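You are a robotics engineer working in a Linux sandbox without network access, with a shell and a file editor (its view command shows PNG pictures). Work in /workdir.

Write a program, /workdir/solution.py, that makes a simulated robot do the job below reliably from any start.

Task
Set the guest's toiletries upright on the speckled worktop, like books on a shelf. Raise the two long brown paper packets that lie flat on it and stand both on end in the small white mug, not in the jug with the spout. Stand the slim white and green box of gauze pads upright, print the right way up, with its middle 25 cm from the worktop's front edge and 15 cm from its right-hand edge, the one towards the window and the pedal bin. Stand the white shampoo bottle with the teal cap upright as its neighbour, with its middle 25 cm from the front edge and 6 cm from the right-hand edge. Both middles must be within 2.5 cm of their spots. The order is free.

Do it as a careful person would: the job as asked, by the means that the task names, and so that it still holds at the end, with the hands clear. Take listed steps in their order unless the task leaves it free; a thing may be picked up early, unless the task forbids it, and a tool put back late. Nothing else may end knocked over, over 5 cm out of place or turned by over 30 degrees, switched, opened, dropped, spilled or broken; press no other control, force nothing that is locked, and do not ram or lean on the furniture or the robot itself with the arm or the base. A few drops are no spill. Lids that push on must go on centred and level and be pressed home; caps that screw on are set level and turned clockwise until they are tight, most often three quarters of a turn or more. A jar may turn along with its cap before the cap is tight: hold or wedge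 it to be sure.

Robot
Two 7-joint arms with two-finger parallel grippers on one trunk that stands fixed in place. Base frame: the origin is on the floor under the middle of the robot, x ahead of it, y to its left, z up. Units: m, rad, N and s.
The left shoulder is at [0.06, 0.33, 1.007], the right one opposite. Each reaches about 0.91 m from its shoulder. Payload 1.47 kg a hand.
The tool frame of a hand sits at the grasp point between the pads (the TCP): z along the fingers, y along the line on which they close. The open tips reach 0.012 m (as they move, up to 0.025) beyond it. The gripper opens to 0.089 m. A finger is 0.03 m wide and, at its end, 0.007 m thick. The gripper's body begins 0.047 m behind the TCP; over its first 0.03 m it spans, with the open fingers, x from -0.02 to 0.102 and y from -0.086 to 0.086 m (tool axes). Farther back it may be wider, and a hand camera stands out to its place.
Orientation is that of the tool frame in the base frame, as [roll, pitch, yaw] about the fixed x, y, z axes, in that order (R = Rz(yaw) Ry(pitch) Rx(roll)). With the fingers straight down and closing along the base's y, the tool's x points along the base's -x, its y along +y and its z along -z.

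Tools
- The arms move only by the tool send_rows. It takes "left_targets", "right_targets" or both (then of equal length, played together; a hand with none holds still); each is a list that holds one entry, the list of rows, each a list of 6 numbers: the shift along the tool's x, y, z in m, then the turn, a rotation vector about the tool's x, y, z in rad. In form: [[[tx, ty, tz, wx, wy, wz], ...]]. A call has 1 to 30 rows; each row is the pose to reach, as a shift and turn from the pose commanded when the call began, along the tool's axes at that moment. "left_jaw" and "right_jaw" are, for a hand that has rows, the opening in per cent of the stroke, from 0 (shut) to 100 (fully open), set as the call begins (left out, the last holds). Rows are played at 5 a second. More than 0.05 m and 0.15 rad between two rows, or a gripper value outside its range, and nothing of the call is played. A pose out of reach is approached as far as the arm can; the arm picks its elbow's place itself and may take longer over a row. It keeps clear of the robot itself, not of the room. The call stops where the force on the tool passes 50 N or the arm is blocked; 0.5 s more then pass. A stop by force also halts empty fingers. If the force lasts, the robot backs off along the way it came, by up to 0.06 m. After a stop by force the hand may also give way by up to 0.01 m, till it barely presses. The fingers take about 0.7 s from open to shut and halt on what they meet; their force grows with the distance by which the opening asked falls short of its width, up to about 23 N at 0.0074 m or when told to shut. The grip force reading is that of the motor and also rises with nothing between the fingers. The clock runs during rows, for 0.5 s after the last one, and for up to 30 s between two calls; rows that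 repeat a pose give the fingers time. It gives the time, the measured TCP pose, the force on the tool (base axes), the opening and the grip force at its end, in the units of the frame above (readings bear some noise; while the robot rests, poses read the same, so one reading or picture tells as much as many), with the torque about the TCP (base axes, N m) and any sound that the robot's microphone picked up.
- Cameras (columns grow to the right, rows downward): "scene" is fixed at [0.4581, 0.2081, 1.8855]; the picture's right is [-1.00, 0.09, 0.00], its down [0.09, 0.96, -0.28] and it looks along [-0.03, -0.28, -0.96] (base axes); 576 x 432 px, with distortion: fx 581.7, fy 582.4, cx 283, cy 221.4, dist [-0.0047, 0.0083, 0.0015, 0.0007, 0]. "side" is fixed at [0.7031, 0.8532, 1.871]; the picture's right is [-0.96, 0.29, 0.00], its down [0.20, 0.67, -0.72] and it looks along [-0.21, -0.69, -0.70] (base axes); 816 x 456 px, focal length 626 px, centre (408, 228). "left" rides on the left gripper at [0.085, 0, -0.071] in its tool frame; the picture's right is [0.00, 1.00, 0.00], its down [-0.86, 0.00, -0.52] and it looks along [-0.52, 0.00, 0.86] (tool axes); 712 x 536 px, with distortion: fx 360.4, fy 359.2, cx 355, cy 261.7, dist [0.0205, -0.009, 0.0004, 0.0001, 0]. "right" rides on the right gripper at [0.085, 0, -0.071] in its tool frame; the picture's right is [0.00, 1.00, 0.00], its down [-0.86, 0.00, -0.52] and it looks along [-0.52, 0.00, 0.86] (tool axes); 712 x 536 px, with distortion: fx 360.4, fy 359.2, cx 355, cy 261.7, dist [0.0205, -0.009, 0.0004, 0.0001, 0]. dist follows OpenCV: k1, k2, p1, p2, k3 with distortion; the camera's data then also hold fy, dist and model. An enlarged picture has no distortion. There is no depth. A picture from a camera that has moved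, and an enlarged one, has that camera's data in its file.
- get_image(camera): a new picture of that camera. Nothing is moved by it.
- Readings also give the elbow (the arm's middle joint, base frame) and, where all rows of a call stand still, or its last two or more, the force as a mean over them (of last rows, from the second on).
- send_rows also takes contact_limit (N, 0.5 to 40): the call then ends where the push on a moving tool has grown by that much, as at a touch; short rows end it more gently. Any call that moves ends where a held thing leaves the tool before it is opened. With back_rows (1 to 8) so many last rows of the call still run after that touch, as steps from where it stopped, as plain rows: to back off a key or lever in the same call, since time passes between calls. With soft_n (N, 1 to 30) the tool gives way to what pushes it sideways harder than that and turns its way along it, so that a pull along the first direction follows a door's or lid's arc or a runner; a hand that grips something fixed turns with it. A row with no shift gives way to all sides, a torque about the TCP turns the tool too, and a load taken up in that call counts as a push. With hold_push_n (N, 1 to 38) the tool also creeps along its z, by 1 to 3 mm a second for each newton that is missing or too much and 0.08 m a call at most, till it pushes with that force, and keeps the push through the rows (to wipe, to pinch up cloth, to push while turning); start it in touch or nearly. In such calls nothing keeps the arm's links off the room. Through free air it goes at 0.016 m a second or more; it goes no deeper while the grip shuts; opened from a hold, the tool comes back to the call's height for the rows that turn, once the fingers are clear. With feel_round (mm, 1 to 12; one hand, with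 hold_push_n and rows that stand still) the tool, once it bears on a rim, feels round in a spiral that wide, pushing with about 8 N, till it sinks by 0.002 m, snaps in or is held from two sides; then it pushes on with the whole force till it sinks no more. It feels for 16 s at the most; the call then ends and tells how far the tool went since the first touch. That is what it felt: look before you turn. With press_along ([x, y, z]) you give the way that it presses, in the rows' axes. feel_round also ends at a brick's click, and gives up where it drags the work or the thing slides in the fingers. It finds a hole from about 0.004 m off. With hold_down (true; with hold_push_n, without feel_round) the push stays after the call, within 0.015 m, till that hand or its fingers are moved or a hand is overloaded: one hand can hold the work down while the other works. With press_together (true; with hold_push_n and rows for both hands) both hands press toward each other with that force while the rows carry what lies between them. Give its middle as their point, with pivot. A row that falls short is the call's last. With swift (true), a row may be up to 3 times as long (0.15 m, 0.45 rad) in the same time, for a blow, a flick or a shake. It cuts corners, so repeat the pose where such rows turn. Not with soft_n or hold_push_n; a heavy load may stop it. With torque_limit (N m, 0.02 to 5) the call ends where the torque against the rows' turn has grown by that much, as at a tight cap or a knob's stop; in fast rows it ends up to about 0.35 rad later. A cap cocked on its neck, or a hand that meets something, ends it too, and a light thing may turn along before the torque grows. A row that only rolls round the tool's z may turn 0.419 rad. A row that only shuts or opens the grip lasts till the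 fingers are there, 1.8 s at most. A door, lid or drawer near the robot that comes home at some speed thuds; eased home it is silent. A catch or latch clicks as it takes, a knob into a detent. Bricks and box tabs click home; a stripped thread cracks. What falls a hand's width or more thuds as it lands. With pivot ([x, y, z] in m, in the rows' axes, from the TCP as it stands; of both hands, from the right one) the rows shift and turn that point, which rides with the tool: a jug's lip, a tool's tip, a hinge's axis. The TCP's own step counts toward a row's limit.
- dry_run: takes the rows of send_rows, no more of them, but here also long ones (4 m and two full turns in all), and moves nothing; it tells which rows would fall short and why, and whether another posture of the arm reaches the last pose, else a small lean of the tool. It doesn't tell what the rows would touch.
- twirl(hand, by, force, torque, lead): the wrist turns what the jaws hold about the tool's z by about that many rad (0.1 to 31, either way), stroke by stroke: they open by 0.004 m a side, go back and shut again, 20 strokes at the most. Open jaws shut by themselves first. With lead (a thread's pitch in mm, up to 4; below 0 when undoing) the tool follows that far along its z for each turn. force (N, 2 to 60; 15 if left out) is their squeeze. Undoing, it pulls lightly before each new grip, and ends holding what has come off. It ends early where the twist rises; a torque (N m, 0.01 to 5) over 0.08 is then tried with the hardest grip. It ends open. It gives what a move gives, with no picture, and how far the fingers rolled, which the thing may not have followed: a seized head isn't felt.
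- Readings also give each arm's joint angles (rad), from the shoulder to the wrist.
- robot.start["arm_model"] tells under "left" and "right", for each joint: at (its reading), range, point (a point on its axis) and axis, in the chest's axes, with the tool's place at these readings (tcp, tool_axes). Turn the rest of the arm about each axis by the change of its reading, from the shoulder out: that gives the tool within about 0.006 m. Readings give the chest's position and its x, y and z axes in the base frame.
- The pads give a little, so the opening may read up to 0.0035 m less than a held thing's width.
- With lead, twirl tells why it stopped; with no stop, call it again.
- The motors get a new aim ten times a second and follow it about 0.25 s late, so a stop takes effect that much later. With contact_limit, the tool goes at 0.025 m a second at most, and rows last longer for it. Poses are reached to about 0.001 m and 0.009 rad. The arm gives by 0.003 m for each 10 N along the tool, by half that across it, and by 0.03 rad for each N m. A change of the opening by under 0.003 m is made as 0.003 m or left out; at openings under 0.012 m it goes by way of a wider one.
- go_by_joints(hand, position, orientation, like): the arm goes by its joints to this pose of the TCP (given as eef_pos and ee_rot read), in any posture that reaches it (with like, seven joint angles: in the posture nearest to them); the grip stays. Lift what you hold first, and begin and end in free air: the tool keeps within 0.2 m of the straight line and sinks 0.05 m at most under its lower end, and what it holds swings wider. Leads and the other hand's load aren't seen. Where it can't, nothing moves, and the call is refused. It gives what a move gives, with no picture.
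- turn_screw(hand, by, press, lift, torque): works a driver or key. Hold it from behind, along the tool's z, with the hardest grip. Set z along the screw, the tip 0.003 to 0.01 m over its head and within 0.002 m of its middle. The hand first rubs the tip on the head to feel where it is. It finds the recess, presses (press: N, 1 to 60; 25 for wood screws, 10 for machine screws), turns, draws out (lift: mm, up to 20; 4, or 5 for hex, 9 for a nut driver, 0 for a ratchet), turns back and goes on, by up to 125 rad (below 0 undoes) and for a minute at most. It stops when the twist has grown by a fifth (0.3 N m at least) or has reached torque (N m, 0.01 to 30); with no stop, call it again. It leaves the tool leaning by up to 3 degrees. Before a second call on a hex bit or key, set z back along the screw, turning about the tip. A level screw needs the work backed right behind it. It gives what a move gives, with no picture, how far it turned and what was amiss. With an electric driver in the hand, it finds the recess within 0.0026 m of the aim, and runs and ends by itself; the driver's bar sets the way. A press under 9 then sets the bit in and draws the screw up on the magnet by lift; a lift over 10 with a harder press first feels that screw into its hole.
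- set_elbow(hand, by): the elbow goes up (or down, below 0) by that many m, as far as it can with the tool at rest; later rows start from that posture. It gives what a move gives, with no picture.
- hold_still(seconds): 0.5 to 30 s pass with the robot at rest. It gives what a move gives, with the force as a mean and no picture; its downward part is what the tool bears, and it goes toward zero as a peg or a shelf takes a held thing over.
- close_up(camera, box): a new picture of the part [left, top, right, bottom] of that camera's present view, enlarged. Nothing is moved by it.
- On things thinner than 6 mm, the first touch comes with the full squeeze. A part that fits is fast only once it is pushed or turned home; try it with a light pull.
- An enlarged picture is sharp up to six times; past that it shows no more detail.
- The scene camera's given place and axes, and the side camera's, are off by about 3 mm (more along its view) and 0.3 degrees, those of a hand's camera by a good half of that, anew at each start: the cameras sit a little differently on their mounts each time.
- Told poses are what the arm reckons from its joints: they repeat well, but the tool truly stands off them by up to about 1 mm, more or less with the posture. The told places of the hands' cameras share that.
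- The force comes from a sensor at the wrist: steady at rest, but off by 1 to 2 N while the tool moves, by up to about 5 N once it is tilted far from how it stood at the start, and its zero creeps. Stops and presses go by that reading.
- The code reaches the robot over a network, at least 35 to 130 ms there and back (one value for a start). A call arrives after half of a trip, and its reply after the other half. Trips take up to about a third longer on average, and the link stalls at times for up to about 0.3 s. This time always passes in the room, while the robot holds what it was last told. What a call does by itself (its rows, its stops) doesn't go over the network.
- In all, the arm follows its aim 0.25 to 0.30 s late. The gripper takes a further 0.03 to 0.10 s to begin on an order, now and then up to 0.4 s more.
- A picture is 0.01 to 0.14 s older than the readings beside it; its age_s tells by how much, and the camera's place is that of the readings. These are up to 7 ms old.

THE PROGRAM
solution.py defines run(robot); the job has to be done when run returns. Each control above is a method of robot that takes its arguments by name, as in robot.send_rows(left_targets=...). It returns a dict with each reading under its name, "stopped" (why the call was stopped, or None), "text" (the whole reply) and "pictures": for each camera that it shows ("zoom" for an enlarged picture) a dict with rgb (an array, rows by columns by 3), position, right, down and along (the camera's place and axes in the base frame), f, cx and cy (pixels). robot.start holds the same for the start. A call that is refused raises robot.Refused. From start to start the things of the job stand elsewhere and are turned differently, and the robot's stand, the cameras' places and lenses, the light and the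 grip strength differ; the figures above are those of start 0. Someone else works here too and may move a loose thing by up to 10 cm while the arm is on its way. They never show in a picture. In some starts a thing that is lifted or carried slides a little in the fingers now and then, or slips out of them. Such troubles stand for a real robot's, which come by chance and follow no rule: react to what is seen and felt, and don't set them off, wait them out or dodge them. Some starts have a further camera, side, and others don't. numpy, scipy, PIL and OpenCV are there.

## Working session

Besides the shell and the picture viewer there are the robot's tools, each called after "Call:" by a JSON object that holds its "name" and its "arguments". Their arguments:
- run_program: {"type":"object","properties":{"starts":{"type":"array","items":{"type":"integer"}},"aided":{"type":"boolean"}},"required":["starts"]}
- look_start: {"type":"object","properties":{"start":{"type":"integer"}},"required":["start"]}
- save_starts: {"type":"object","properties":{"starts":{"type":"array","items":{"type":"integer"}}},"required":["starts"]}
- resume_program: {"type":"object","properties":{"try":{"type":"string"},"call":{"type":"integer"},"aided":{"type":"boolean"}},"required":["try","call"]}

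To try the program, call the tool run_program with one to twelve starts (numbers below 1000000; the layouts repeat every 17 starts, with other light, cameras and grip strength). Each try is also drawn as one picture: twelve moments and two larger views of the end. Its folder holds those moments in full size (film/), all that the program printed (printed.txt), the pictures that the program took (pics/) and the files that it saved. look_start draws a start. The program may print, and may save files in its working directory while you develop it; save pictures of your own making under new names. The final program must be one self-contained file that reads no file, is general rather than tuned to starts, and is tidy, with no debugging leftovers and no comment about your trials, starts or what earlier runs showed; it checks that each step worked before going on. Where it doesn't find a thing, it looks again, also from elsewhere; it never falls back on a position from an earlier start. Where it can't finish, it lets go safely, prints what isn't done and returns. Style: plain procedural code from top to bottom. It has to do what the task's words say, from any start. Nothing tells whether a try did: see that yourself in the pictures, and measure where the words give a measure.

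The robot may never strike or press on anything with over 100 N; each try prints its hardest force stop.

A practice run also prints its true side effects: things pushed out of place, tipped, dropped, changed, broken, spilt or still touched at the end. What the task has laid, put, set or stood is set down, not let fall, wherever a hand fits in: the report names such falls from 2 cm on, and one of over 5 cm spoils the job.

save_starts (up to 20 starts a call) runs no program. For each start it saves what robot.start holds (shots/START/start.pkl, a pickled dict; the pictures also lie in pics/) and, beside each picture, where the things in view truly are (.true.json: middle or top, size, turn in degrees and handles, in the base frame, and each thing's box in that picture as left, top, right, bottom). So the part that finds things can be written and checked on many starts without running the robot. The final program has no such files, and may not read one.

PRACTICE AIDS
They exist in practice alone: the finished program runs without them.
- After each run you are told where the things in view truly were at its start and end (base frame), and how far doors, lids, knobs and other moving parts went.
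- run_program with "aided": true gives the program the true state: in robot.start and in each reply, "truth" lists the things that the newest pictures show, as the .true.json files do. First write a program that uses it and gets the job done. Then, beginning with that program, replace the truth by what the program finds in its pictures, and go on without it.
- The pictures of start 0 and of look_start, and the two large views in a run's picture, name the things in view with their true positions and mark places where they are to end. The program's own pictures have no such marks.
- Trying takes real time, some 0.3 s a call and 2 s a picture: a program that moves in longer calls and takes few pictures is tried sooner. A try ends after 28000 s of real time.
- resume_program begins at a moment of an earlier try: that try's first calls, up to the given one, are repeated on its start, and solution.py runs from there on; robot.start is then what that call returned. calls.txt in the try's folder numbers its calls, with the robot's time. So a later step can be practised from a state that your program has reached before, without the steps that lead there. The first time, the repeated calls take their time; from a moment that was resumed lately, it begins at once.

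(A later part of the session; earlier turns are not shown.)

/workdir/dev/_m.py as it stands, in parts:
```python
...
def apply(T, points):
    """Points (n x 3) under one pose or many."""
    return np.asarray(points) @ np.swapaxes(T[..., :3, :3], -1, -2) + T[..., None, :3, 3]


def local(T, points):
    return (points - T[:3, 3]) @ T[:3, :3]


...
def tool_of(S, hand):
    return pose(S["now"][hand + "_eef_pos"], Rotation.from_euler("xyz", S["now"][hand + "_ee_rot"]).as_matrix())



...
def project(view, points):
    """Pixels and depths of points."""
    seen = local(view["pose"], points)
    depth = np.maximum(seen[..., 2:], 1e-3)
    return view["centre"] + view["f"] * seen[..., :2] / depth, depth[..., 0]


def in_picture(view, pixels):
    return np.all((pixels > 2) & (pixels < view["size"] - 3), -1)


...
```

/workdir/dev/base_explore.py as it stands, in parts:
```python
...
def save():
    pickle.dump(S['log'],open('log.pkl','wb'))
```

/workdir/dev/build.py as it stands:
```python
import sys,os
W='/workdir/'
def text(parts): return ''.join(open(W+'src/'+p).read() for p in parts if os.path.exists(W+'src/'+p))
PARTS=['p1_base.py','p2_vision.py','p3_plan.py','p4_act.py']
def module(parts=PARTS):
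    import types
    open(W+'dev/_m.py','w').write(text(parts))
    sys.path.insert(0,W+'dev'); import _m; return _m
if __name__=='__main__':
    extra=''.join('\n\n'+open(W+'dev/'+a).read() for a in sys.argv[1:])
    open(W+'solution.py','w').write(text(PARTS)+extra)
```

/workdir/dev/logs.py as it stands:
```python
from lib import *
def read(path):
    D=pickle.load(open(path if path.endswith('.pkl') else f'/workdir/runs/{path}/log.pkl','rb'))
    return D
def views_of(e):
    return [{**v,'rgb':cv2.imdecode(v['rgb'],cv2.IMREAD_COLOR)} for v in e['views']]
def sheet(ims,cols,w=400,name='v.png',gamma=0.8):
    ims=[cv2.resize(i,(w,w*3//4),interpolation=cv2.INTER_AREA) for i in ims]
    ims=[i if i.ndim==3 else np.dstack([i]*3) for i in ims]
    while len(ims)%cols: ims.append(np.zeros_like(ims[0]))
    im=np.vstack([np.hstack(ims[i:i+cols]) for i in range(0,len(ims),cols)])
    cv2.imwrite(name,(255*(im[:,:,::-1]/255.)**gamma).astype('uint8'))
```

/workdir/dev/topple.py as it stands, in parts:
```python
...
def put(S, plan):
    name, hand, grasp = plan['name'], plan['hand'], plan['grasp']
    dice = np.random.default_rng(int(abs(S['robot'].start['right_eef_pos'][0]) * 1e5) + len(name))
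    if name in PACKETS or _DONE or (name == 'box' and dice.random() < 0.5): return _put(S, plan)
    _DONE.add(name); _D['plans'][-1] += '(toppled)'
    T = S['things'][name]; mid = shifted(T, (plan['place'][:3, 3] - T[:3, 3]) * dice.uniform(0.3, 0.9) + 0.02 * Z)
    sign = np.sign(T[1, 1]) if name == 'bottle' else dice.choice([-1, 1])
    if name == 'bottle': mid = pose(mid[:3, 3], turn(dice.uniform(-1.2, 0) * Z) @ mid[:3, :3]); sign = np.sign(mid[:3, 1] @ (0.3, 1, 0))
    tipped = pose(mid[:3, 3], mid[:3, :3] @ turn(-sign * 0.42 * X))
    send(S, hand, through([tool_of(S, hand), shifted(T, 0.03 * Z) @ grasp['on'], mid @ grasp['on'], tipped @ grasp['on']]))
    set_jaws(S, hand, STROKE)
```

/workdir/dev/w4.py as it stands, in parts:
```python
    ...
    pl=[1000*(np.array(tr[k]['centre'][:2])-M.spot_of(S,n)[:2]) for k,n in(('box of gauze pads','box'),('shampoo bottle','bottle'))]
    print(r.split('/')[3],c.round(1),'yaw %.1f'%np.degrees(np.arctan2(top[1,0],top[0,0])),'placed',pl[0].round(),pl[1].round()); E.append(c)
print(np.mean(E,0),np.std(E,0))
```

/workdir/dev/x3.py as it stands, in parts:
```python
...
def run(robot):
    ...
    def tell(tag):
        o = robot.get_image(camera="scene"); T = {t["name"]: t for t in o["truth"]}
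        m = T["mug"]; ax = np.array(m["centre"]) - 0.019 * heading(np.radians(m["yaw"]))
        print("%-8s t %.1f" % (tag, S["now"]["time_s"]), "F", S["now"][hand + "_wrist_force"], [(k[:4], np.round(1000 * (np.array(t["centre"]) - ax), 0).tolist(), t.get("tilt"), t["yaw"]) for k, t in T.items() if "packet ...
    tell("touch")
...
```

Call:
{"name": "run_program", "arguments": {"starts": [129,130,131,132,133,134,135,136]}}

```text
start 129: the program ran to its end; ended at 290 s after 167 calls; force stops 0; side effects: none; picture: runs/026_start129/film.png
truly, at the start (base frame, m): dental kit packet middle [0.46, 0.16, 0.776], turned -90.0 degrees; mug middle [0.655, 0.088, 0.817], turned -98.0 degrees; comb packet middle [0.529, -0.145, 0.774], turned -133.0 degrees; shampoo bottle middle [0.365, -0.15, 0.867], turned -90.0 degrees; wash cupboard worktop top [0.609, -0.012, 0.77], turned -90.0 degrees; box of gauze pads middle [0.463, 0.01, 0.822], turned 0.0 degrees; shampoo bottle flip lid middle [0.365, -0.15, 0.97], turned to -0.0 degrees (shut 0.0, open 150.0); white jug middle [0.45, 0.292, 0.843], turned -60.0 degrees; shower gel bottle flip lid middle [0.8, -0.2, 0.95], turned to -0.0 degrees (shut 0.0, open 150.0); lid middle [0.8, 0.05, 1.036], turned -90.0 degrees
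truly, at the end (base frame, m): dental kit packet middle [0.681, 0.122, 0.874], turned 122.0 degrees; mug middle [0.655, 0.088, 0.817], turned -98.0 degrees; comb packet middle [0.628, 0.099, 0.872], turned 104.0 degrees; shampoo bottle middle [0.579, -0.181, 0.867], turned -180.0 degrees; wash cupboard worktop top [0.609, -0.012, 0.77], turned -90.0 degrees; box of gauze pads middle [0.582, -0.09, 0.822], turned 1.0 degrees; shampoo bottle flip lid middle [0.579, -0.181, 0.97], turned to -0.0 degrees (shut 0.0, open 150.0); white jug middle [0.45, 0.292, 0.843], turned -60.0 degrees; kettle lid middle [0.711, 0.329, 0.985], turned to -0.0 degrees (shut 0.0, open 82.0)
truly, parts that move: shampoo bottle flip lid turns from 0 (shut) to 150 (open) degrees: -0 at the start, -0 to -0 on the way, -0 at the end; shower gel bottle flip lid turns from 0 (shut) to 150 (open) degrees: -0 at the start, -0 to -0 on the way, -0 at the end; kettle lid turns from 0 (shut) to 82 (open) degrees: -0 at the start, -0 to -0 on the way, -0 at the end; kettle switch turns from 0 (shut) to 14 (open) degrees: 0 at the start, 0 to 0 on the way, 0 at the end; wash cupboard drawer slides from 0 (shut) to 415 (open) mm: 0 at the start, 0 to 0 on the way, 0 at the end; top drawer unit drawer slides from 0 (shut) to 415 (open) mm: 0 at the start, 0 to 0 on the way, 0 at the end; spray bottle trigger turns from 0 (shut) to 20 (open) degrees: -0 at the start, -0 to -0 on the way, -0 at the end
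Both packets stand in the mug, box and bottle on their spots.
['box', 'packet 1', 'packet 2', 'bottle', 'none'] cpu 57 looks 29 leans [2, 6]

start 130: the program ran to its end; ended at 458 s after 254 calls; force stops 0; side effects: none; picture: runs/026_start130/film.png
truly, at the start (base frame, m): dental kit packet middle [0.41, 0.16, 0.776], turned -90.0 degrees; mug middle [0.456, 0.063, 0.817], turned 149.0 degrees; comb packet middle [0.551, -0.054, 0.774], turned 85.0 degrees; shampoo bottle middle [0.306, -0.152, 0.867], turned -90.0 degrees; wash cupboard worktop top [0.559, -0.012, 0.77], turned -90.0 degrees; box of gauze pads middle [0.38, -0.171, 0.822], turned 0.0 degrees; shampoo bottle flip lid middle [0.306, -0.152, 0.97], turned to -0.0 degrees (shut 0.0, open 150.0); white jug middle [0.4, 0.292, 0.843], turned -60.0 degrees; shower gel bottle flip lid middle [0.75, -0.2, 0.95], turned to -0.0 degrees (shut 0.0, open 150.0); kettle lid middle [0.661, 0.33, 0.985], turned to -0.0 degrees (shut 0.0, open 82.0); kettle switch middle [0.563, 0.278, 0.808], turned to 0.0 degrees (shut 0.0, open 14.0); sponge middle [0.515, 0.3, 0.786]; lid middle [0.75, 0.05, 1.036], turned -90.0 degrees; kettle middle [0.66, 0.302, 0.884], turned -90.0 degrees; shower gel bottle middle [0.75, -0.2, 0.858], turned -80.0 degrees; laundry detergent middle [0.75, 0.05, 0.911], turned -90.0 degrees
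truly, at the end (base frame, m): dental kit packet middle [0.572, 0.027, 0.874], turned 75.0 degrees; mug middle [0.528, 0.044, 0.817], turned 148.0 degrees; comb packet middle [0.517, 0.029, 0.872], turned -90.0 degrees; shampoo bottle middle [0.535, -0.185, 0.867], turned -3.0 degrees; wash cupboard worktop top [0.559, -0.012, 0.77], turned -90.0 degrees; box of gauze pads middle [0.529, -0.106, 0.822], turned -179.0 degrees; shampoo bottle flip lid middle [0.535, -0.185, 0.97], turned to -0.0 degrees (shut 0.0, open 150.0); white jug middle [0.4, 0.292, 0.843], turned -60.0 degrees; kettle lid middle [0.661, 0.33, 0.985], turned to -0.0 degrees (shut 0.0, open 82.0)
truly, parts that move: shampoo bottle flip lid turns from 0 (shut) to 150 (open) degrees: -0 at the start, -0 to -0 on the way, -0 at the end; shower gel bottle flip lid turns from 0 (shut) to 150 (open) degrees: -0 at the start, -0 to -0 on the way, -0 at the end; kettle lid turns from 0 (shut) to 82 (open) degrees: -0 at the start, -0 to -0 on the way, -0 at the end; kettle switch turns from 0 (shut) to 14 (open) degrees: 0 at the start, 0 to 0 on the way, 0 at the end; spray bottle trigger turns from 0 (shut) to 20 (open) degrees: -0 at the start, -0 to -0 on the way, -0 at the end; wash cupboard drawer slides from 0 (shut) to 415 (open) mm: 0 at the start, 0 to 0 on the way, 0 at the end; top drawer unit drawer slides from 0 (shut) to 415 (open) mm: 0 at the start, 0 to 0 on the way, 0 at the end; second drawer unit drawer slides from 0 (shut) to 415 (open) mm: 0 at the start, 0 to 0 on the way, 0 at the end
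Both packets stand in the mug, box and bottle on their spots.
['box', 'bottle', 'packet 1', 'packet 2(lost)(x)', 'packet 2(lost)(x)', 'packet 2(lost)(x)', 'packet 2', 'none'] cpu 92 looks 41 leans [4, 6]

start 131: the program ran to its end; ended at 352 s after 205 calls; force stops 0; side effects: none; picture: runs/026_start131/film.png
truly, at the start (base frame, m): dental kit packet middle [0.452, 0.14, 0.776], turned -91.0 degrees; mug middle [0.671, 0.064, 0.817], turned -165.0 degrees; comb packet middle [0.531, 0.001, 0.774], turned 13.0 degrees; shampoo bottle middle [0.489, -0.188, 0.867], turned -90.0 degrees; wash cupboard worktop top [0.609, -0.012, 0.77], turned -90.0 degrees; box of gauze pads middle [0.432, 0.013, 0.822], turned 0.0 degrees; shampoo bottle flip lid middle [0.489, -0.188, 0.97], turned to -0.0 degrees (shut 0.0, open 150.0); white jug middle [0.45, 0.292, 0.843], turned -60.0 degrees; kettle switch middle [0.613, 0.277, 0.808], turned to 0.0 degrees (shut 0.0, open 14.0); sponge middle [0.565, 0.3, 0.786]; kettle lid middle [0.711, 0.329, 0.985], turned to -0.0 degrees (shut 0.0, open 82.0); lid middle [0.8, 0.05, 1.036], turned -90.0 degrees
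truly, at the end (base frame, m): dental kit packet middle [0.716, 0.064, 0.874], turned 76.0 degrees; mug middle [0.671, 0.064, 0.817], turned -165.0 degrees; comb packet middle [0.658, 0.067, 0.872], turned -86.0 degrees; shampoo bottle middle [0.581, -0.182, 0.867], turned 178.0 degrees; wash cupboard worktop top [0.609, -0.012, 0.77], turned -90.0 degrees; box of gauze pads middle [0.575, -0.081, 0.822], turned 0.0 degrees; shampoo bottle flip lid middle [0.581, -0.182, 0.97], turned to -0.0 degrees (shut 0.0, open 150.0); white jug middle [0.45, 0.292, 0.843], turned -60.0 degrees; kettle lid middle [0.711, 0.329, 0.985], turned to -0.0 degrees (shut 0.0, open 82.0)
truly, parts that move: shampoo bottle flip lid turns from 0 (shut) to 150 (open) degrees: -0 at the start, -0 to -0 on the way, -0 at the end; kettle switch turns from 0 (shut) to 14 (open) degrees: 0 at the start, 0 to 0 on the way, 0 at the end; kettle lid turns from 0 (shut) to 82 (open) degrees: -0 at the start, -0 to -0 on the way, -0 at the end; shower gel bottle flip lid turns from 0 (shut) to 150 (open) degrees: -0 at the start, -0 to -0 on the way, -0 at the end; wash cupboard drawer slides from 0 (shut) to 415 (open) mm: 0 at the start, 0 to 0 on the way, 0 at the end; spray bottle trigger turns from 0 (shut) to 20 (open) degrees: -0 at the start, -0 to -0 on the way, -0 at the end; top drawer unit drawer slides from 0 (shut) to 415 (open) mm: 0 at the start, 0 to 0 on the way, 0 at the end
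Both packets stand in the mug, box and bottle on their spots.
['bottle', 'packet 1', 'packet 2', 'box', 'box', 'none'] cpu 70 looks 35 leans [2, 4]

start 132: the program ran to its end; ended at 282 s after 168 calls; force stops 0; side effects: none; picture: runs/026_start132/film.png
truly, at the start (base frame, m): dental kit packet middle [0.442, 0.137, 0.776], turned -93.0 degrees; mug middle [0.639, 0.04, 0.817], turned 139.0 degrees; comb packet middle [0.46, 0.06, 0.774], turned -90.0 degrees; shampoo bottle middle [0.473, -0.18, 0.867], turned -90.0 degrees; wash cupboard worktop top [0.609, -0.012, 0.77], turned -90.0 degrees; box of gauze pads middle [0.44, -0.093, 0.822], turned 0.0 degrees; shampoo bottle flip lid middle [0.473, -0.18, 0.97], turned to -0.0 degrees (shut 0.0, open 150.0); white jug middle [0.45, 0.292, 0.843], turned -60.0 degrees; kettle lid middle [0.711, 0.329, 0.985], turned to -0.0 degrees (shut 0.0, open 82.0); shower gel bottle flip lid middle [0.8, -0.2, 0.95], turned to -0.0 degrees (shut 0.0, open 150.0); kettle switch middle [0.613, 0.277, 0.808], turned to 0.0 degrees (shut 0.0, open 14.0); sponge middle [0.565, 0.3, 0.786]; lid middle [0.8, 0.05, 1.036], turned -90.0 degrees
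truly, at the end (base frame, m): dental kit packet middle [0.678, 0.035, 0.862], turned 112.0 degrees; mug middle [0.639, 0.04, 0.817], turned 139.0 degrees; comb packet middle [0.624, 0.023, 0.872], turned 99.0 degrees; shampoo bottle middle [0.578, -0.182, 0.867], turned 179.0 degrees; wash cupboard worktop top [0.609, -0.012, 0.77], turned -90.0 degrees; box of gauze pads middle [0.579, -0.095, 0.822], turned -1.0 degrees; shampoo bottle flip lid middle [0.578, -0.182, 0.97], turned to -0.0 degrees (shut 0.0, open 150.0); white jug middle [0.45, 0.292, 0.843], turned -60.0 degrees; kettle lid middle [0.711, 0.329, 0.985], turned to -0.0 degrees (shut 0.0, open 82.0)
truly, parts that move: shampoo bottle flip lid turns from 0 (shut) to 150 (open) degrees: -0 at the start, -0 to -0 on the way, -0 at the end; kettle lid turns from 0 (shut) to 82 (open) degrees: -0 at the start, -0 to -0 on the way, -0 at the end; shower gel bottle flip lid turns from 0 (shut) to 150 (open) degrees: -0 at the start, -0 to -0 on the way, -0 at the end; kettle switch turns from 0 (shut) to 14 (open) degrees: 0 at the start, 0 to 0 on the way, 0 at the end; wash cupboard drawer slides from 0 (shut) to 415 (open) mm: 0 at the start, 0 to 0 on the way, 0 at the end; top drawer unit drawer slides from 0 (shut) to 415 (open) mm: 0 at the start, 0 to 0 on the way, 0 at the end
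Both packets stand in the mug, box and bottle on their spots.
['box', 'bottle', 'packet 1', 'packet 2', 'none'] cpu 58 looks 29 leans [27, 6]

start 133: the program ran to its end; ended at 345 s after 205 calls; force stops 0; side effects: none; picture: runs/026_start133/film.png
truly, at the start (base frame, m): dental kit packet middle [0.417, 0.084, 0.776], turned -67.0 degrees; mug middle [0.681, 0.1, 0.817], turned -113.0 degrees; comb packet middle [0.581, -0.04, 0.774], turned 108.0 degrees; shampoo bottle middle [0.528, -0.153, 0.867], turned -90.0 degrees; wash cupboard worktop top [0.609, -0.012, 0.77], turned -90.0 degrees; box of gauze pads middle [0.41, -0.092, 0.822], turned 0.0 degrees; shampoo bottle flip lid middle [0.528, -0.153, 0.97], turned to -0.0 degrees (shut 0.0, open 150.0); white jug middle [0.45, 0.292, 0.843], turned -60.0 degrees; kettle lid middle [0.711, 0.329, 0.985], turned to -0.0 degrees (shut 0.0, open 82.0); sponge middle [0.565, 0.3, 0.786]; kettle switch middle [0.613, 0.277, 0.808], turned to 0.0 degrees (shut 0.0, open 14.0)
truly, at the end (base frame, m): dental kit packet middle [0.715, 0.129, 0.874], turned 111.0 degrees; mug middle [0.682, 0.101, 0.817], turned -112.0 degrees; comb packet middle [0.658, 0.118, 0.871], turned -89.0 degrees; shampoo bottle middle [0.588, -0.165, 0.867], turned -178.0 degrees; wash cupboard worktop top [0.609, -0.012, 0.77], turned -90.0 degrees; box of gauze pads middle [0.597, -0.091, 0.822], turned -180.0 degrees; shampoo bottle flip lid middle [0.588, -0.165, 0.972], turned to 4.8 degrees (shut 0.0, open 150.0); white jug middle [0.45, 0.292, 0.843], turned -60.0 degrees; kettle lid middle [0.711, 0.329, 0.985], turned to -0.0 degrees (shut 0.0, open 82.0)
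truly, parts that move: shampoo bottle flip lid turns from 0 (shut) to 150 (open) degrees: -0 at the start, -0 to 4.8 on the way, 4.8 at the end; kettle lid turns from 0 (shut) to 82 (open) degrees: -0 at the start, -0 to -0 on the way, -0 at the end; kettle switch turns from 0 (shut) to 14 (open) degrees: 0 at the start, 0 to 0 on the way, 0 at the end; shower gel bottle flip lid turns from 0 (shut) to 150 (open) degrees: -0 at the start, -0 to -0 on the way, -0 at the end; wash cupboard drawer slides from 0 (shut) to 415 (open) mm: 0 at the start, 0 to 0 on the way, 0 at the end; top drawer unit drawer slides from 0 (shut) to 415 (open) mm: 0 at the start, 0 to 0 on the way, 0 at the end; spray bottle trigger turns from 0 (shut) to 20 (open) degrees: -0 at the start, -0 to -0 on the way, -0 at the end
solution.py:1386: RuntimeWarning: invalid value encountered in arccos
  az = lambda T: np.degrees(np.arctan2(T[1, 2], T[0, 2])); tl = lambda T: np.degrees(np.arccos(-T[2, 2])) * (1 if T[2, 0] >= 0 else -1)
Both packets stand in the mug, box and bottle on their spots.
['box', 'bottle', 'packet 1', 'packet 2(lost)', 'packet 2', 'none'] cpu 72 looks 35 leans [5, 8]

start 134: the program ran to its end; ended at 322 s after 190 calls; force stops 0; side effects: none; picture: runs/026_start134/film.png
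truly, at the start (base frame, m): dental kit packet middle [0.46, 0.11, 0.776], turned -90.0 degrees; mug middle [0.684, 0.014, 0.817], turned -94.0 degrees; comb packet middle [0.434, -0.03, 0.774], turned -98.0 degrees; shampoo bottle middle [0.353, -0.21, 0.867], turned -90.0 degrees; wash cupboard worktop top [0.609, -0.062, 0.77], turned -90.0 degrees; box of gauze pads middle [0.453, -0.136, 0.822], turned 0.0 degrees; shampoo bottle flip lid middle [0.353, -0.21, 0.97], turned to -0.0 degrees (shut 0.0, open 150.0); white jug middle [0.45, 0.242, 0.843], turned -60.0 degrees; kettle lid middle [0.711, 0.279, 0.985], turned to -0.0 degrees (shut 0.0, open 82.0); lid middle [0.8, 0.0, 1.036], turned -90.0 degrees; kettle switch middle [0.613, 0.227, 0.808], turned to 0.0 degrees (shut 0.0, open 14.0); sponge middle [0.565, 0.25, 0.786]; kettle middle [0.71, 0.251, 0.884], turned -90.0 degrees; laundry detergent middle [0.8, 0.0, 0.911], turned -90.0 degrees; kettle plug middle [0.876, 0.16, 0.94], turned -90.0 degrees; kettle base middle [0.71, 0.283, 0.781], turned -90.0 degrees
truly, at the end (base frame, m): dental kit packet middle [0.714, 0.025, 0.874], turned 76.0 degrees; mug middle [0.684, 0.014, 0.817], turned -94.0 degrees; comb packet middle [0.655, 0.033, 0.872], turned 88.0 degrees; shampoo bottle middle [0.584, -0.23, 0.867], turned 0.0 degrees; wash cupboard worktop top [0.609, -0.062, 0.77], turned -90.0 degrees; box of gauze pads middle [0.584, -0.138, 0.822], turned 1.0 degrees; shampoo bottle flip lid middle [0.584, -0.23, 0.97], turned to -0.0 degrees (shut 0.0, open 150.0); white jug middle [0.45, 0.242, 0.843], turned -60.0 degrees; kettle lid middle [0.711, 0.279, 0.985], turned to -0.0 degrees (shut 0.0, open 82.0)
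truly, parts that move: shampoo bottle flip lid turns from 0 (shut) to 150 (open) degrees: -0 at the start, -0 to -0 on the way, -0 at the end; kettle lid turns from 0 (shut) to 82 (open) degrees: -0 at the start, -0 to -0 on the way, -0 at the end; kettle switch turns from 0 (shut) to 14 (open) degrees: 0 at the start, 0 to 0 on the way, 0 at the end; shower gel bottle flip lid turns from 0 (shut) to 150 (open) degrees: -0 at the start, -0 to -0 on the way, -0 at the end; wash cupboard drawer slides from 0 (shut) to 415 (open) mm: 0 at the start, 0 to 0 on the way, 0 at the end; spray bottle trigger turns from 0 (shut) to 20 (open) degrees: -0 at the start, -0 to -0 on the way, -0 at the end; top drawer unit drawer slides from 0 (shut) to 415 (open) mm: 0 at the start, 0 to 0 on the way, 0 at the end
solution.py:1386: RuntimeWarning: invalid value encountered in arccos
  az = lambda T: np.degrees(np.arctan2(T[1, 2], T[0, 2])); tl = lambda T: np.degrees(np.arccos(-T[2, 2])) * (1 if T[2, 0] >= 0 else -1)
Both packets stand in the mug, box and bottle on their spots.
['box', 'bottle(x)', 'packet 1', 'packet 2', 'bottle', 'none'] cpu 66 looks 31 leans [5, 7]

start 135: the program ran to its end; ended at 293 s after 167 calls; force stops 0; side effects: none; picture: runs/026_start135/film.png
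truly, at the start (base frame, m): dental kit packet middle [0.46, 0.16, 0.776], turned -90.0 degrees; mug middle [0.634, 0.066, 0.817], turned 172.0 degrees; comb packet middle [0.459, 0.014, 0.774], turned -93.0 degrees; shampoo bottle middle [0.482, -0.179, 0.867], turned -90.0 degrees; wash cupboard worktop top [0.609, -0.012, 0.77], turned -90.0 degrees; box of gauze pads middle [0.42, -0.08, 0.822], turned 0.0 degrees; shampoo bottle flip lid middle [0.482, -0.179, 0.97], turned to -0.0 degrees (shut 0.0, open 150.0); white jug middle [0.45, 0.292, 0.843], turned -60.0 degrees; kettle switch middle [0.613, 0.277, 0.808], turned to 0.0 degrees (shut 0.0, open 14.0); sponge middle [0.565, 0.3, 0.786]; kettle lid middle [0.711, 0.329, 0.985], turned to -0.0 degrees (shut 0.0, open 82.0); lid middle [0.8, 0.05, 1.036], turned -90.0 degrees
truly, at the end (base frame, m): dental kit packet middle [0.678, 0.078, 0.874], turned 120.0 degrees; mug middle [0.634, 0.066, 0.817], turned 172.0 degrees; comb packet middle [0.626, 0.05, 0.872], turned 118.0 degrees; shampoo bottle middle [0.585, -0.183, 0.867], turned -177.0 degrees; wash cupboard worktop top [0.609, -0.012, 0.77], turned -90.0 degrees; box of gauze pads middle [0.585, -0.09, 0.822], turned -1.0 degrees; shampoo bottle flip lid middle [0.585, -0.183, 0.97], turned to -0.0 degrees (shut 0.0, open 150.0); white jug middle [0.45, 0.292, 0.843], turned -60.0 degrees; kettle lid middle [0.711, 0.329, 0.985], turned to -0.0 degrees (shut 0.0, open 82.0)
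truly, parts that move: shampoo bottle flip lid turns from 0 (shut) to 150 (open) degrees: -0 at the start, -0 to -0 on the way, -0 at the end; kettle switch turns from 0 (shut) to 14 (open) degrees: 0 at the start, 0 to 0 on the way, 0 at the end; kettle lid turns from 0 (shut) to 82 (open) degrees: -0 at the start, -0 to -0 on the way, -0 at the end; shower gel bottle flip lid turns from 0 (shut) to 150 (open) degrees: -0 at the start, -0 to -0 on the way, -0 at the end; wash cupboard drawer slides from 0 (shut) to 415 (open) mm: 0 at the start, 0 to 0 on the way, 0 at the end; top drawer unit drawer slides from 0 (shut) to 415 (open) mm: 0 at the start, 0 to 0 on the way, 0 at the end
Both packets stand in the mug, box and bottle on their spots.
['box', 'bottle', 'packet 1', 'packet 2', 'none'] cpu 57 looks 29 leans [3, 4]

start 136: the program ran to its end; ended at 329 s after 196 calls; force stops 0; side effects: none; picture: runs/026_start136/film.png
truly, at the start (base frame, m): dental kit packet middle [0.489, 0.103, 0.776], turned 92.0 degrees; mug middle [0.664, 0.042, 0.817], turned 100.0 degrees; comb packet middle [0.428, -0.065, 0.774], turned -106.0 degrees; shampoo bottle middle [0.356, -0.22, 0.867], turned -90.0 degrees; wash cupboard worktop top [0.609, -0.062, 0.77], turned -90.0 degrees; box of gauze pads middle [0.46, -0.155, 0.822], turned 0.0 degrees; shampoo bottle flip lid middle [0.356, -0.22, 0.97], turned to -0.0 degrees (shut 0.0, open 150.0); white jug middle [0.45, 0.242, 0.843], turned -60.0 degrees; kettle lid middle [0.711, 0.28, 0.985], turned to -0.0 degrees (shut 0.0, open 82.0); lid middle [0.8, 0.0, 1.036], turned -90.0 degrees; kettle switch middle [0.613, 0.228, 0.808], turned to 0.0 degrees (shut 0.0, open 14.0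); sponge middle [0.565, 0.25, 0.786]
truly, at the end (base frame, m): dental kit packet middle [0.695, 0.019, 0.874], turned -105.0 degrees; mug middle [0.664, 0.042, 0.817], turned 100.0 degrees; comb packet middle [0.637, 0.025, 0.872], turned 89.0 degrees; shampoo bottle middle [0.58, -0.227, 0.867], turned 1.0 degrees; wash cupboard worktop top [0.609, -0.062, 0.77], turned -90.0 degrees; box of gauze pads middle [0.582, -0.139, 0.822], turned 0.0 degrees; shampoo bottle flip lid middle [0.58, -0.228, 0.97], turned to -0.0 degrees (shut 0.0, open 150.0); white jug middle [0.45, 0.242, 0.843], turned -60.0 degrees; kettle lid middle [0.711, 0.28, 0.985], turned to -0.0 degrees (shut 0.0, open 82.0)
truly, parts that move: shampoo bottle flip lid turns from 0 (shut) to 150 (open) degrees: -0 at the start, -0 to -0 on the way, -0 at the end; kettle lid turns from 0 (shut) to 82 (open) degrees: -0 at the start, -0 to -0 on the way, -0 at the end; kettle switch turns from 0 (shut) to 14 (open) degrees: 0 at the start, 0 to 0 on the way, 0 at the end; shower gel bottle flip lid turns from 0 (shut) to 150 (open) degrees: -0 at the start, -0 to -0 on the way, -0 at the end; wash cupboard drawer slides from 0 (shut) to 415 (open) mm: 0 at the start, 0 to 0 on the way, 0 at the end; spray bottle trigger turns from 0 (shut) to 20 (open) degrees: -0 at the start, -0 to -0 on the way, -0 at the end; top drawer unit drawer slides from 0 (shut) to 415 (open) mm: 0 at the start, 0 to 0 on the way, 0 at the end
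Both packets stand in the mug, box and bottle on their spots.
['box', 'bottle', 'packet 1', 'packet 2(x)', 'packet 2', 'none'] cpu 65 looks 33 leans [1, 7]
```

```bash
cd /workdir/runs; cut -c1-200 026_start133/notes.txt; echo; sed -n '/PLAN.*packet 1/,$p' 026_start130/notes.txt | cut -c1-200
```

```text
   S4 0 call 12 
PLAN call 12 box:right az0/0->0/nan spare=False 1s
   w 1 call 17 
   w 2 call 20 
   w 3 call 24 
 take True 0.0256 15.3 call 25
   w 4 call 28 
   w 5 call 32 
  stop 34 send_rows stopped in row 11 (right hand): the force on the tool changed by as much as | [[0.5947, -0.0902, 0.8511]]
 set_down True dz -0.0006 F [0.3, 0.2, 1.2] open 0.0256 call 34
   w 6 call 36 
 stands_well True bottom -0.0005 off [0.001 0.007]
   S4 7 call 51 
PLAN call 51 bottle:right az89/-45->-0/-45 spare=False 0s
   w 8 call 56 
   w 9 call 59 
   w 10 call 63 
 take True 0.0435 27.6 call 64
   w 11 call 67 
   w 12 call 70 
   w 13 call 73 
  stop 75 send_rows stopped in row 2 (right hand): the force on the tool changed by as much as  | [[0.586, -0.1734, 0.9386]]
 set_down True dz 0.0368 F [-1.3, -0.4, -1.6] open 0.0431 call 75
   w 14 call 77 H:bottle MOVED34 (0.57,60)
 stands_well True bottom 0.0021 off [0.003 0.029]
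   S4 15 call 92 
PLAN call 92 packet 1:left az24/45->15/-43 spare=False 0s
   w 16 call 98 packet 2 (0.67,55)
   w 17 call 101 packet 2 (0.63,50)
   w 18 call 105 packet 2 (0.63,16)
 take True 0.0384 16.8 call 106
   w 19 call 109 packet 2 (0.58,31)
   w 20 call 113 packet 2 (0.64,17)
  stop 115 send_rows stopped in row 28 (left hand): the force on the tool changed by as much as  | [[0.694, 0.1244, 0.9223]]
 set_down True dz 0.0004 F [-0.2, 1.0, 1.2] open 0.0384 call 115
   w 21 call 117 packet 2 (0.63,16)
 stands_well True bottom 0.0072 off [0.002 0.022]
   S4 22 call 132 packet 1 lean6in (0.73,124)
PLAN call 132 packet 2:left az18/45->-0/-47 spare=False 0s
   w 23 call 138 jug (0.43,19)
   w 24 call 141 
   w 25 call 145 
 take True 0.0384 17.4 call 146
   w 26 call 149 
  stop 150 send_rows stopped in row 7 (left hand): the held thing left the tool; the commanded p | [[0.5072, -0.0615, 0.9816]]
 not held packet 2 0.0333
   S4 27 call 164 packet 1 lean7in (0.74,136)
PLAN call 164 packet 2:left az19/45->3/-47 spare=False 0s
   w 28 call 170 
   w 29 call 173 
   w 30 call 177 
 take True 0.038 17.2 call 178
   w 31 call 181 H:packet 2 MOVED8 (0.78,48)
   w 32 call 185 
  stop 188 send_rows stopped in row 2 (left hand): the force on the tool changed by as much as w | [[0.631, 0.1185, 0.9176]]
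 set_down True dz -0.0034 F [-0.1, 1.6, 0.3] open 0.038 call 188
   w 33 call 190 H:packet 2 (0.65,29)
 stands_well True bottom -0.0009 off [0.008 0.007]
   S4 34 call 205 packet 1 lean6in (0.67,83) | packet 2 lean9in (0.63,54)
PLAN none

PLAN call 90 packet 1:right az1/35->15/-53 spare=False 0s
   w 15 call 97 
   w 16 call 100 packet 2 (0.59,21) | mug MOVED71 (0.14,78)
   w 17 call 104 packet 2 (0.63,19)
 take True 0.0384 9.1 call 105
   w 18 call 108 packet 2 (0.61,19)
   w 19 call 112 packet 2 (0.62,19)
  stop 115 send_rows stopped in row 2 (right hand): the force on the tool changed by as much as  | [[0.5483, 0.0339, 0.9147]]
 set_down True dz -0.0032 F [-0.8, 0.7, 2.3] open 0.0384 call 115
   w 20 call 117 
 stands_well True bottom 0.0049 off [0.002 0.027]
   S4 21 call 132 packet 1 lean4in (0.70,80)
PLAN call 132 packet 2:right az-8/45->3/-44 spare=False 0s
   w 22 call 137 
   w 23 call 140 
   w 24 call 144 
  stop 145 send_rows stopped in row 4 (right hand): the held thing left the tool; the commanded  | [[0.4502, -0.0453, 0.7994]]
 not held packet 2 0.034
 take False 0.034 0.0 call 145
   S4 25 call 159 packet 1 lean4in (0.70,83)
PLAN call 159 packet 2:left az-9/45->-11/-45 spare=False 0s
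   w 26 call 165 
   w 27 call 168 
   w 28 call 172 
 not held packet 2 0.034
 take False 0.034 0.1 call 173
   S4 29 call 187 packet 1 lean4in (0.70,83)
PLAN call 187 packet 2:right az-2/45->2/-44 spare=False 0s
   w 30 call 192 
   w 31 call 195 
   w 32 call 199 
 not held packet 2 0.0336
 take False 0.0336 0.0 call 200
   S4 33 call 214 packet 1 lean4in (0.69,86)
PLAN call 214 packet 2:right az-5/45->2/-44 spare=False 0s
   w 34 call 219 
   w 35 call 222 
   w 36 call 226 
 take True 0.0384 8.5 call 227
   w 37 call 230 H:packet 2 (0.66,43)
   w 38 call 234 
  stop 237 send_rows stopped in row 2 (right hand): the force on the tool changed by as much as  | [[0.4837, 0.0287, 0.9695]]
 set_down True dz -0.0033 F [-1.8, 0.6, 1.3] open 0.0384 call 237
   w 39 call 239 H:packet 2 (0.64,31)
 stands_well True bottom 0.0046 off [0.005 0.056]
   S4 40 call 254 packet 1 lean4in (0.71,83) | packet 2 lean7in (0.60,60) | mug (0.46,208)
PLAN none
```

View /workdir/runs/026_start133/film.png

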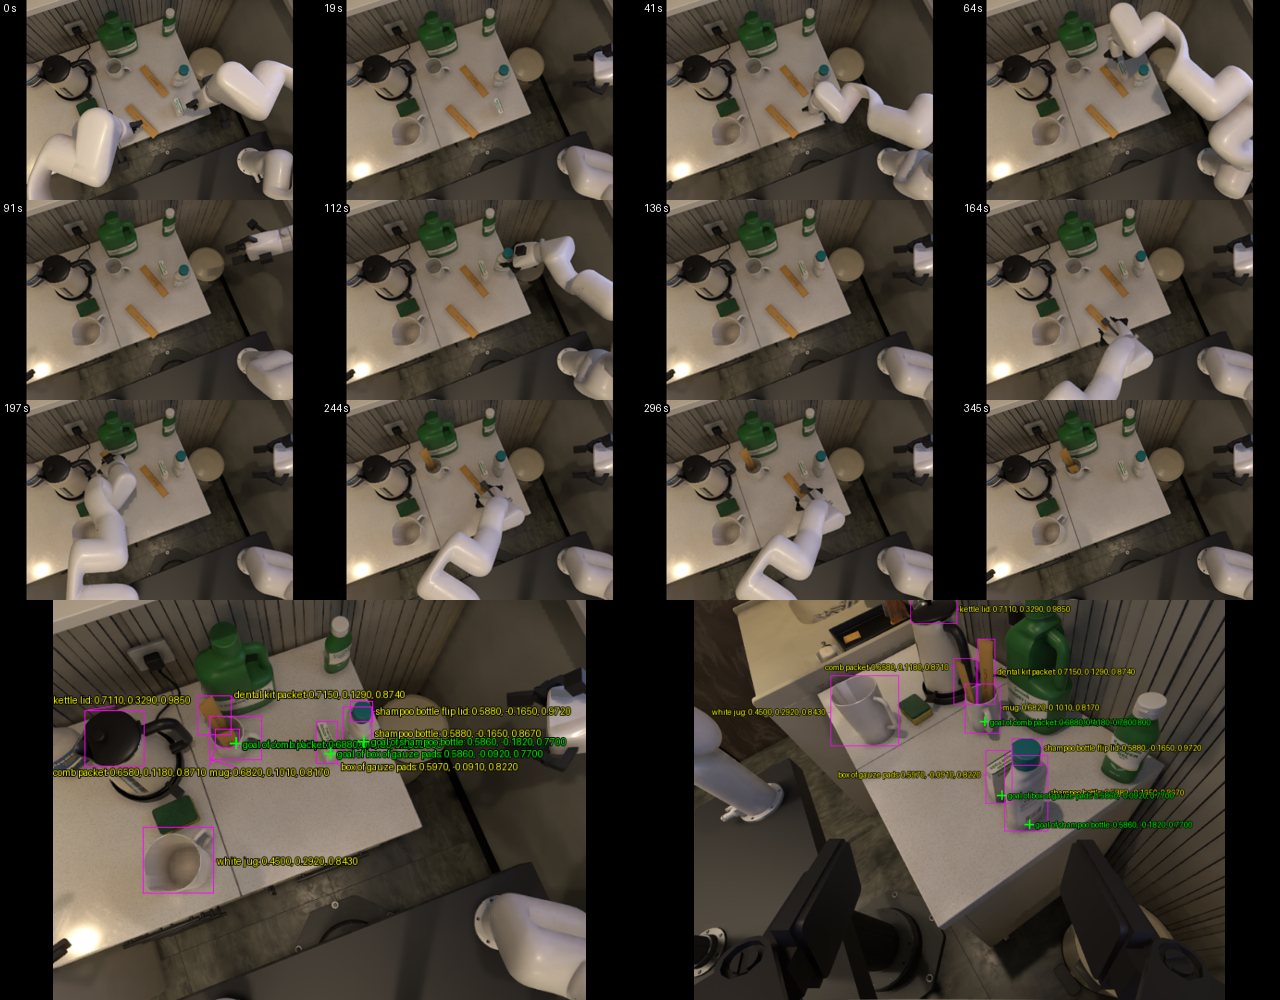

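```bash
cd /workdir/dev; export OMP_NUM_THREADS=1; cat > w20.py <<'EOF'
from vis import *
D=read('/workdir/runs/026_start133/log.pkl')
tiles=[]
for i in (10,11,13,14,15,16,22,27,34):
    e=D['log'][i]; T=e['after']['bottle']
    best=None
    for v in e['views']:
        if v['hand']=='right' and i<15: continue
        rgb=v['rgb'] if v['rgb'].ndim==3 else cv2.imdecode(v['rgb'],1)
        p,d=M.project(v,M.apply(T,[(0,0,0.08)]))
        if not M.in_picture(v,p)[0]: continue
        if best is None or v['f']/d[0]>best[0]: best=(v['f']/d[0],rgb,p[0])
    s,rgb,p=best; r=int(0.06*s)
    t=cv2.getRectSubPix(np.ascontiguousarray(rgb),(2*r,2*r),tuple(map(float,p))); t=cv2.resize(t,(400,400),interpolation=cv2.INTER_CUBIC)
    t=np.clip(t*1.5,0,255).astype(np.uint8); cv2.putText(t,str(i),(5,25),0,0.8,(255,255,0),2); tiles.append(t)
    print(i,T[:3,3],e['now']['right_eef_pos'],e['now']['right_opening'])
from PIL import Image
Image.fromarray(np.vstack([np.hstack(tiles[k:k+3]) for k in (0,3,6)])).save('/tmp/a.png')
EOF
python w20.py
```

```text
10 [ 0.53  -0.149  0.873] [0.5293, -0.1574, 0.902] 0.0836
11 [ 0.531 -0.148  0.907] [0.5294, -0.1579, 0.9327] 0.0435
13 [ 0.579 -0.169  0.901] [0.5706, -0.1719, 0.9303] 0.0435
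14 [ 0.594 -0.171  0.875] [0.586, -0.1734, 0.9386] 0.0431
15 [ 0.591 -0.166  0.873] [0.4129, -0.337, 1.1648] 0.0883
16 [ 0.591 -0.166  0.873] [0.4129, -0.3372, 1.1648] 0.0883
22 [ 0.59  -0.166  0.873] [0.4133, -0.3374, 1.1655] 0.0883
27 [ 0.591 -0.166  0.873] [0.4124, -0.337, 1.1649] 0.0883
34 [ 0.591 -0.166  0.873] [0.4126, -0.337, 1.1649] 0.0883
```

View /tmp/a.png

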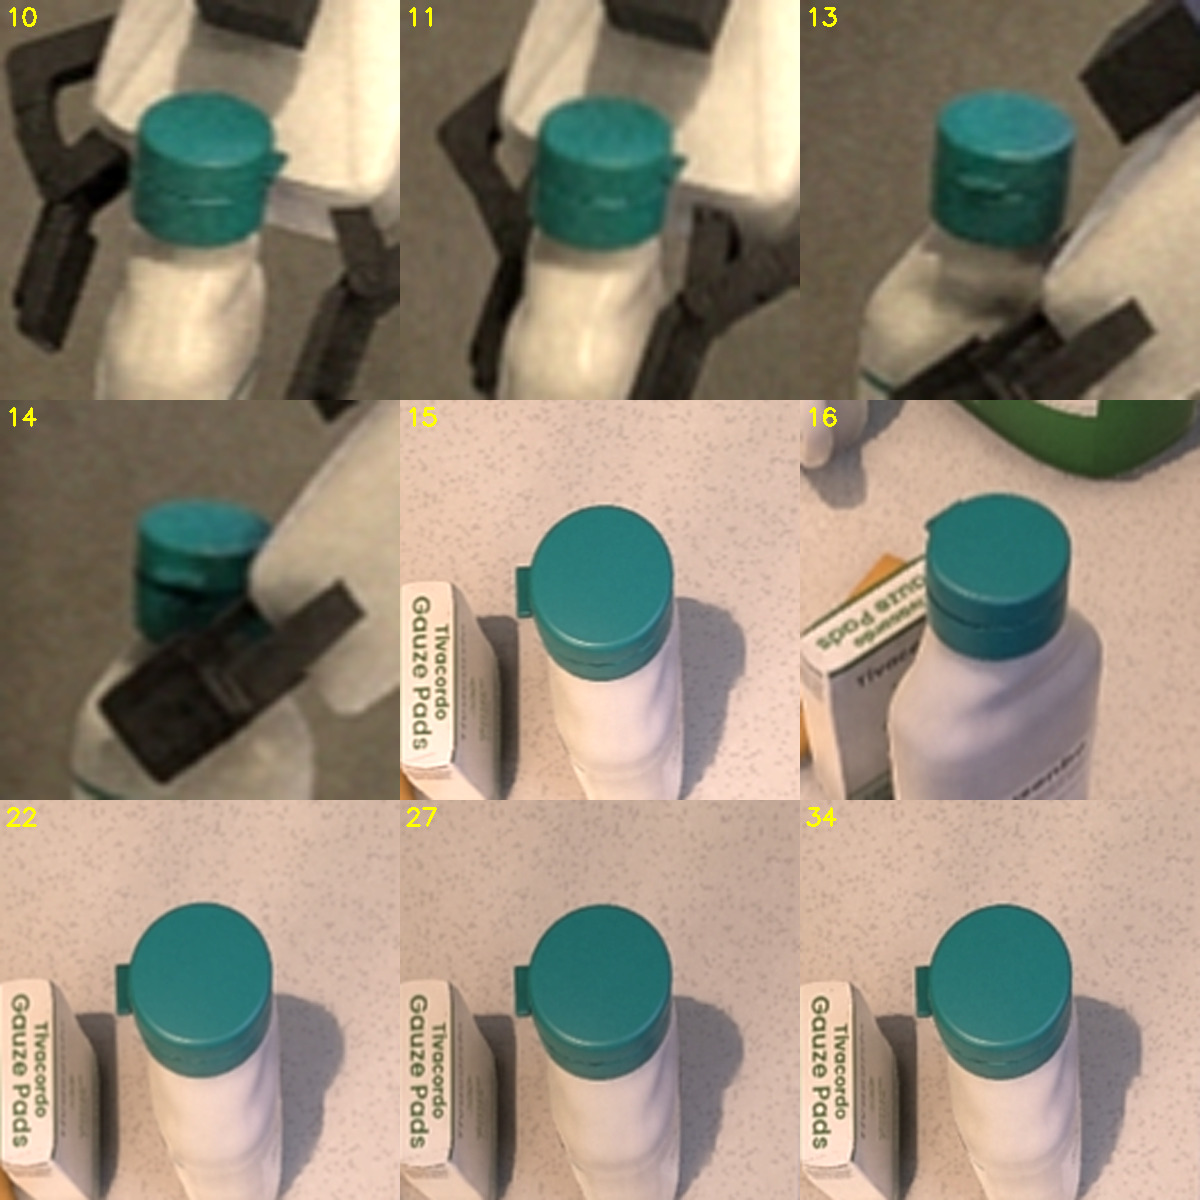

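```bash
cd /workdir/dev; export OMP_NUM_THREADS=1; cat > w21.py <<'EOF'
from vis import *
D=read('/workdir/runs/026_start130/log.pkl')
tiles=[]
for i,h in ((17,'right'),(24,'right'),(28,'left'),(32,'right'),(36,'right'),(37,'right')):
    e=D['log'][i]; n='packet 1' if i==17 else 'packet 2'; T=e['after'][n]
    tool=M.tool_of({'now':e['now']},h)
    print(i,'packet',T[:3,3],'yaw %.1f'%np.degrees(np.arctan2(T[1,2],T[0,2])),'tool',tool[:3,3],'tcp in packet',M.local(T,tool[:3,3]),'closing',T[:3,:3].T@tool[:3,1],e['now'][h+'_opening'],e['now'][h+'_wrist_force'])
    for v in e['views']:
        if v['hand']==h:
            rgb=v['rgb'] if v['rgb'].ndim==3 else cv2.imdecode(v['rgb'],1)
            t=cv2.resize(rgb,(600,452)); t=np.clip(t*1.3,0,255).astype(np.uint8); cv2.putText(t,str(i),(5,25),0,0.8,(255,255,0),2); tiles.append(t)
for i in (21,25,29,33): print(i,D['log'][i]['after']['packet 2'][:3,3],D['log'][i]['after']['packet 2'][:3,2])
from PIL import Image
Image.fromarray(np.vstack([np.hstack(tiles[k:k+3]) for k in (0,3)])).save('/tmp/a.png')
EOF
python w21.py; grep -h "take " ../runs/0*/notes.txt | awk '$3>0.03 && $3<0.041 {print $2, int($4/2)*2}' | sort | uniq -c; grep -c "take False 0.03" ../runs/0*/notes.txt | grep -v ":0"
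```

```text
17 packet [0.414 0.159 0.776] yaw -178.9 tool [0.369 0.16  0.8  ] tcp in packet [ 0.002 -0.024  0.045] closing [-1.    -0.     0.031] 0.0648 [-1.0, 0.5, 1.3]
24 packet [ 0.55  -0.057  0.766] yaw 174.9 tool [ 0.45  -0.045  0.799] tcp in packet [ 0.002 -0.028  0.103] closing [-1.     0.001  0.012] 0.0648 [-1.0, 0.1, 1.1]
28 packet [ 0.555 -0.051  0.767] yaw 177.0 tool [ 0.451 -0.044  0.801] tcp in packet [-0.002 -0.03   0.105] closing [-1.     0.    -0.006] 0.0648 [-0.1, 0.2, -0.1]
32 packet [ 0.554 -0.057  0.765] yaw 177.1 tool [ 0.451 -0.051  0.8  ] tcp in packet [ 0.001 -0.03   0.105] closing [-1.     0.001 -0.005] 0.0648 [-1.3, 0.4, 1.4]
36 packet [ 0.555 -0.057  0.765] yaw 176.7 tool [ 0.452 -0.051  0.799] tcp in packet [-0.001 -0.029  0.104] closing [-1.     0.005 -0.011] 0.0648 [-1.2, 0.1, 1.2]
37 packet [ 0.551 -0.058  0.793] yaw 177.9 tool [ 0.452 -0.051  0.829] tcp in packet [ 0.003 -0.029  0.102] closing [-1.     0.009  0.013] 0.0384 [-1.5, 0.3, 0.6]
21 [ 0.555 -0.054  0.766] [-0.993  0.1    0.057]
25 [ 0.556 -0.055  0.767] [-0.997  0.074  0.029]
29 [ 0.557 -0.054  0.765] [ 0.998 -0.048 -0.046]
33 [ 0.558 -0.055  0.765] [-0.997  0.061  0.05 ]
      3 False 0
     47 True 10
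     31 True 12
     18 True 14
      8 True 16
      1 True 18
      1 True 6
      8 True 8
../runs/026_start130/notes.txt:3
```

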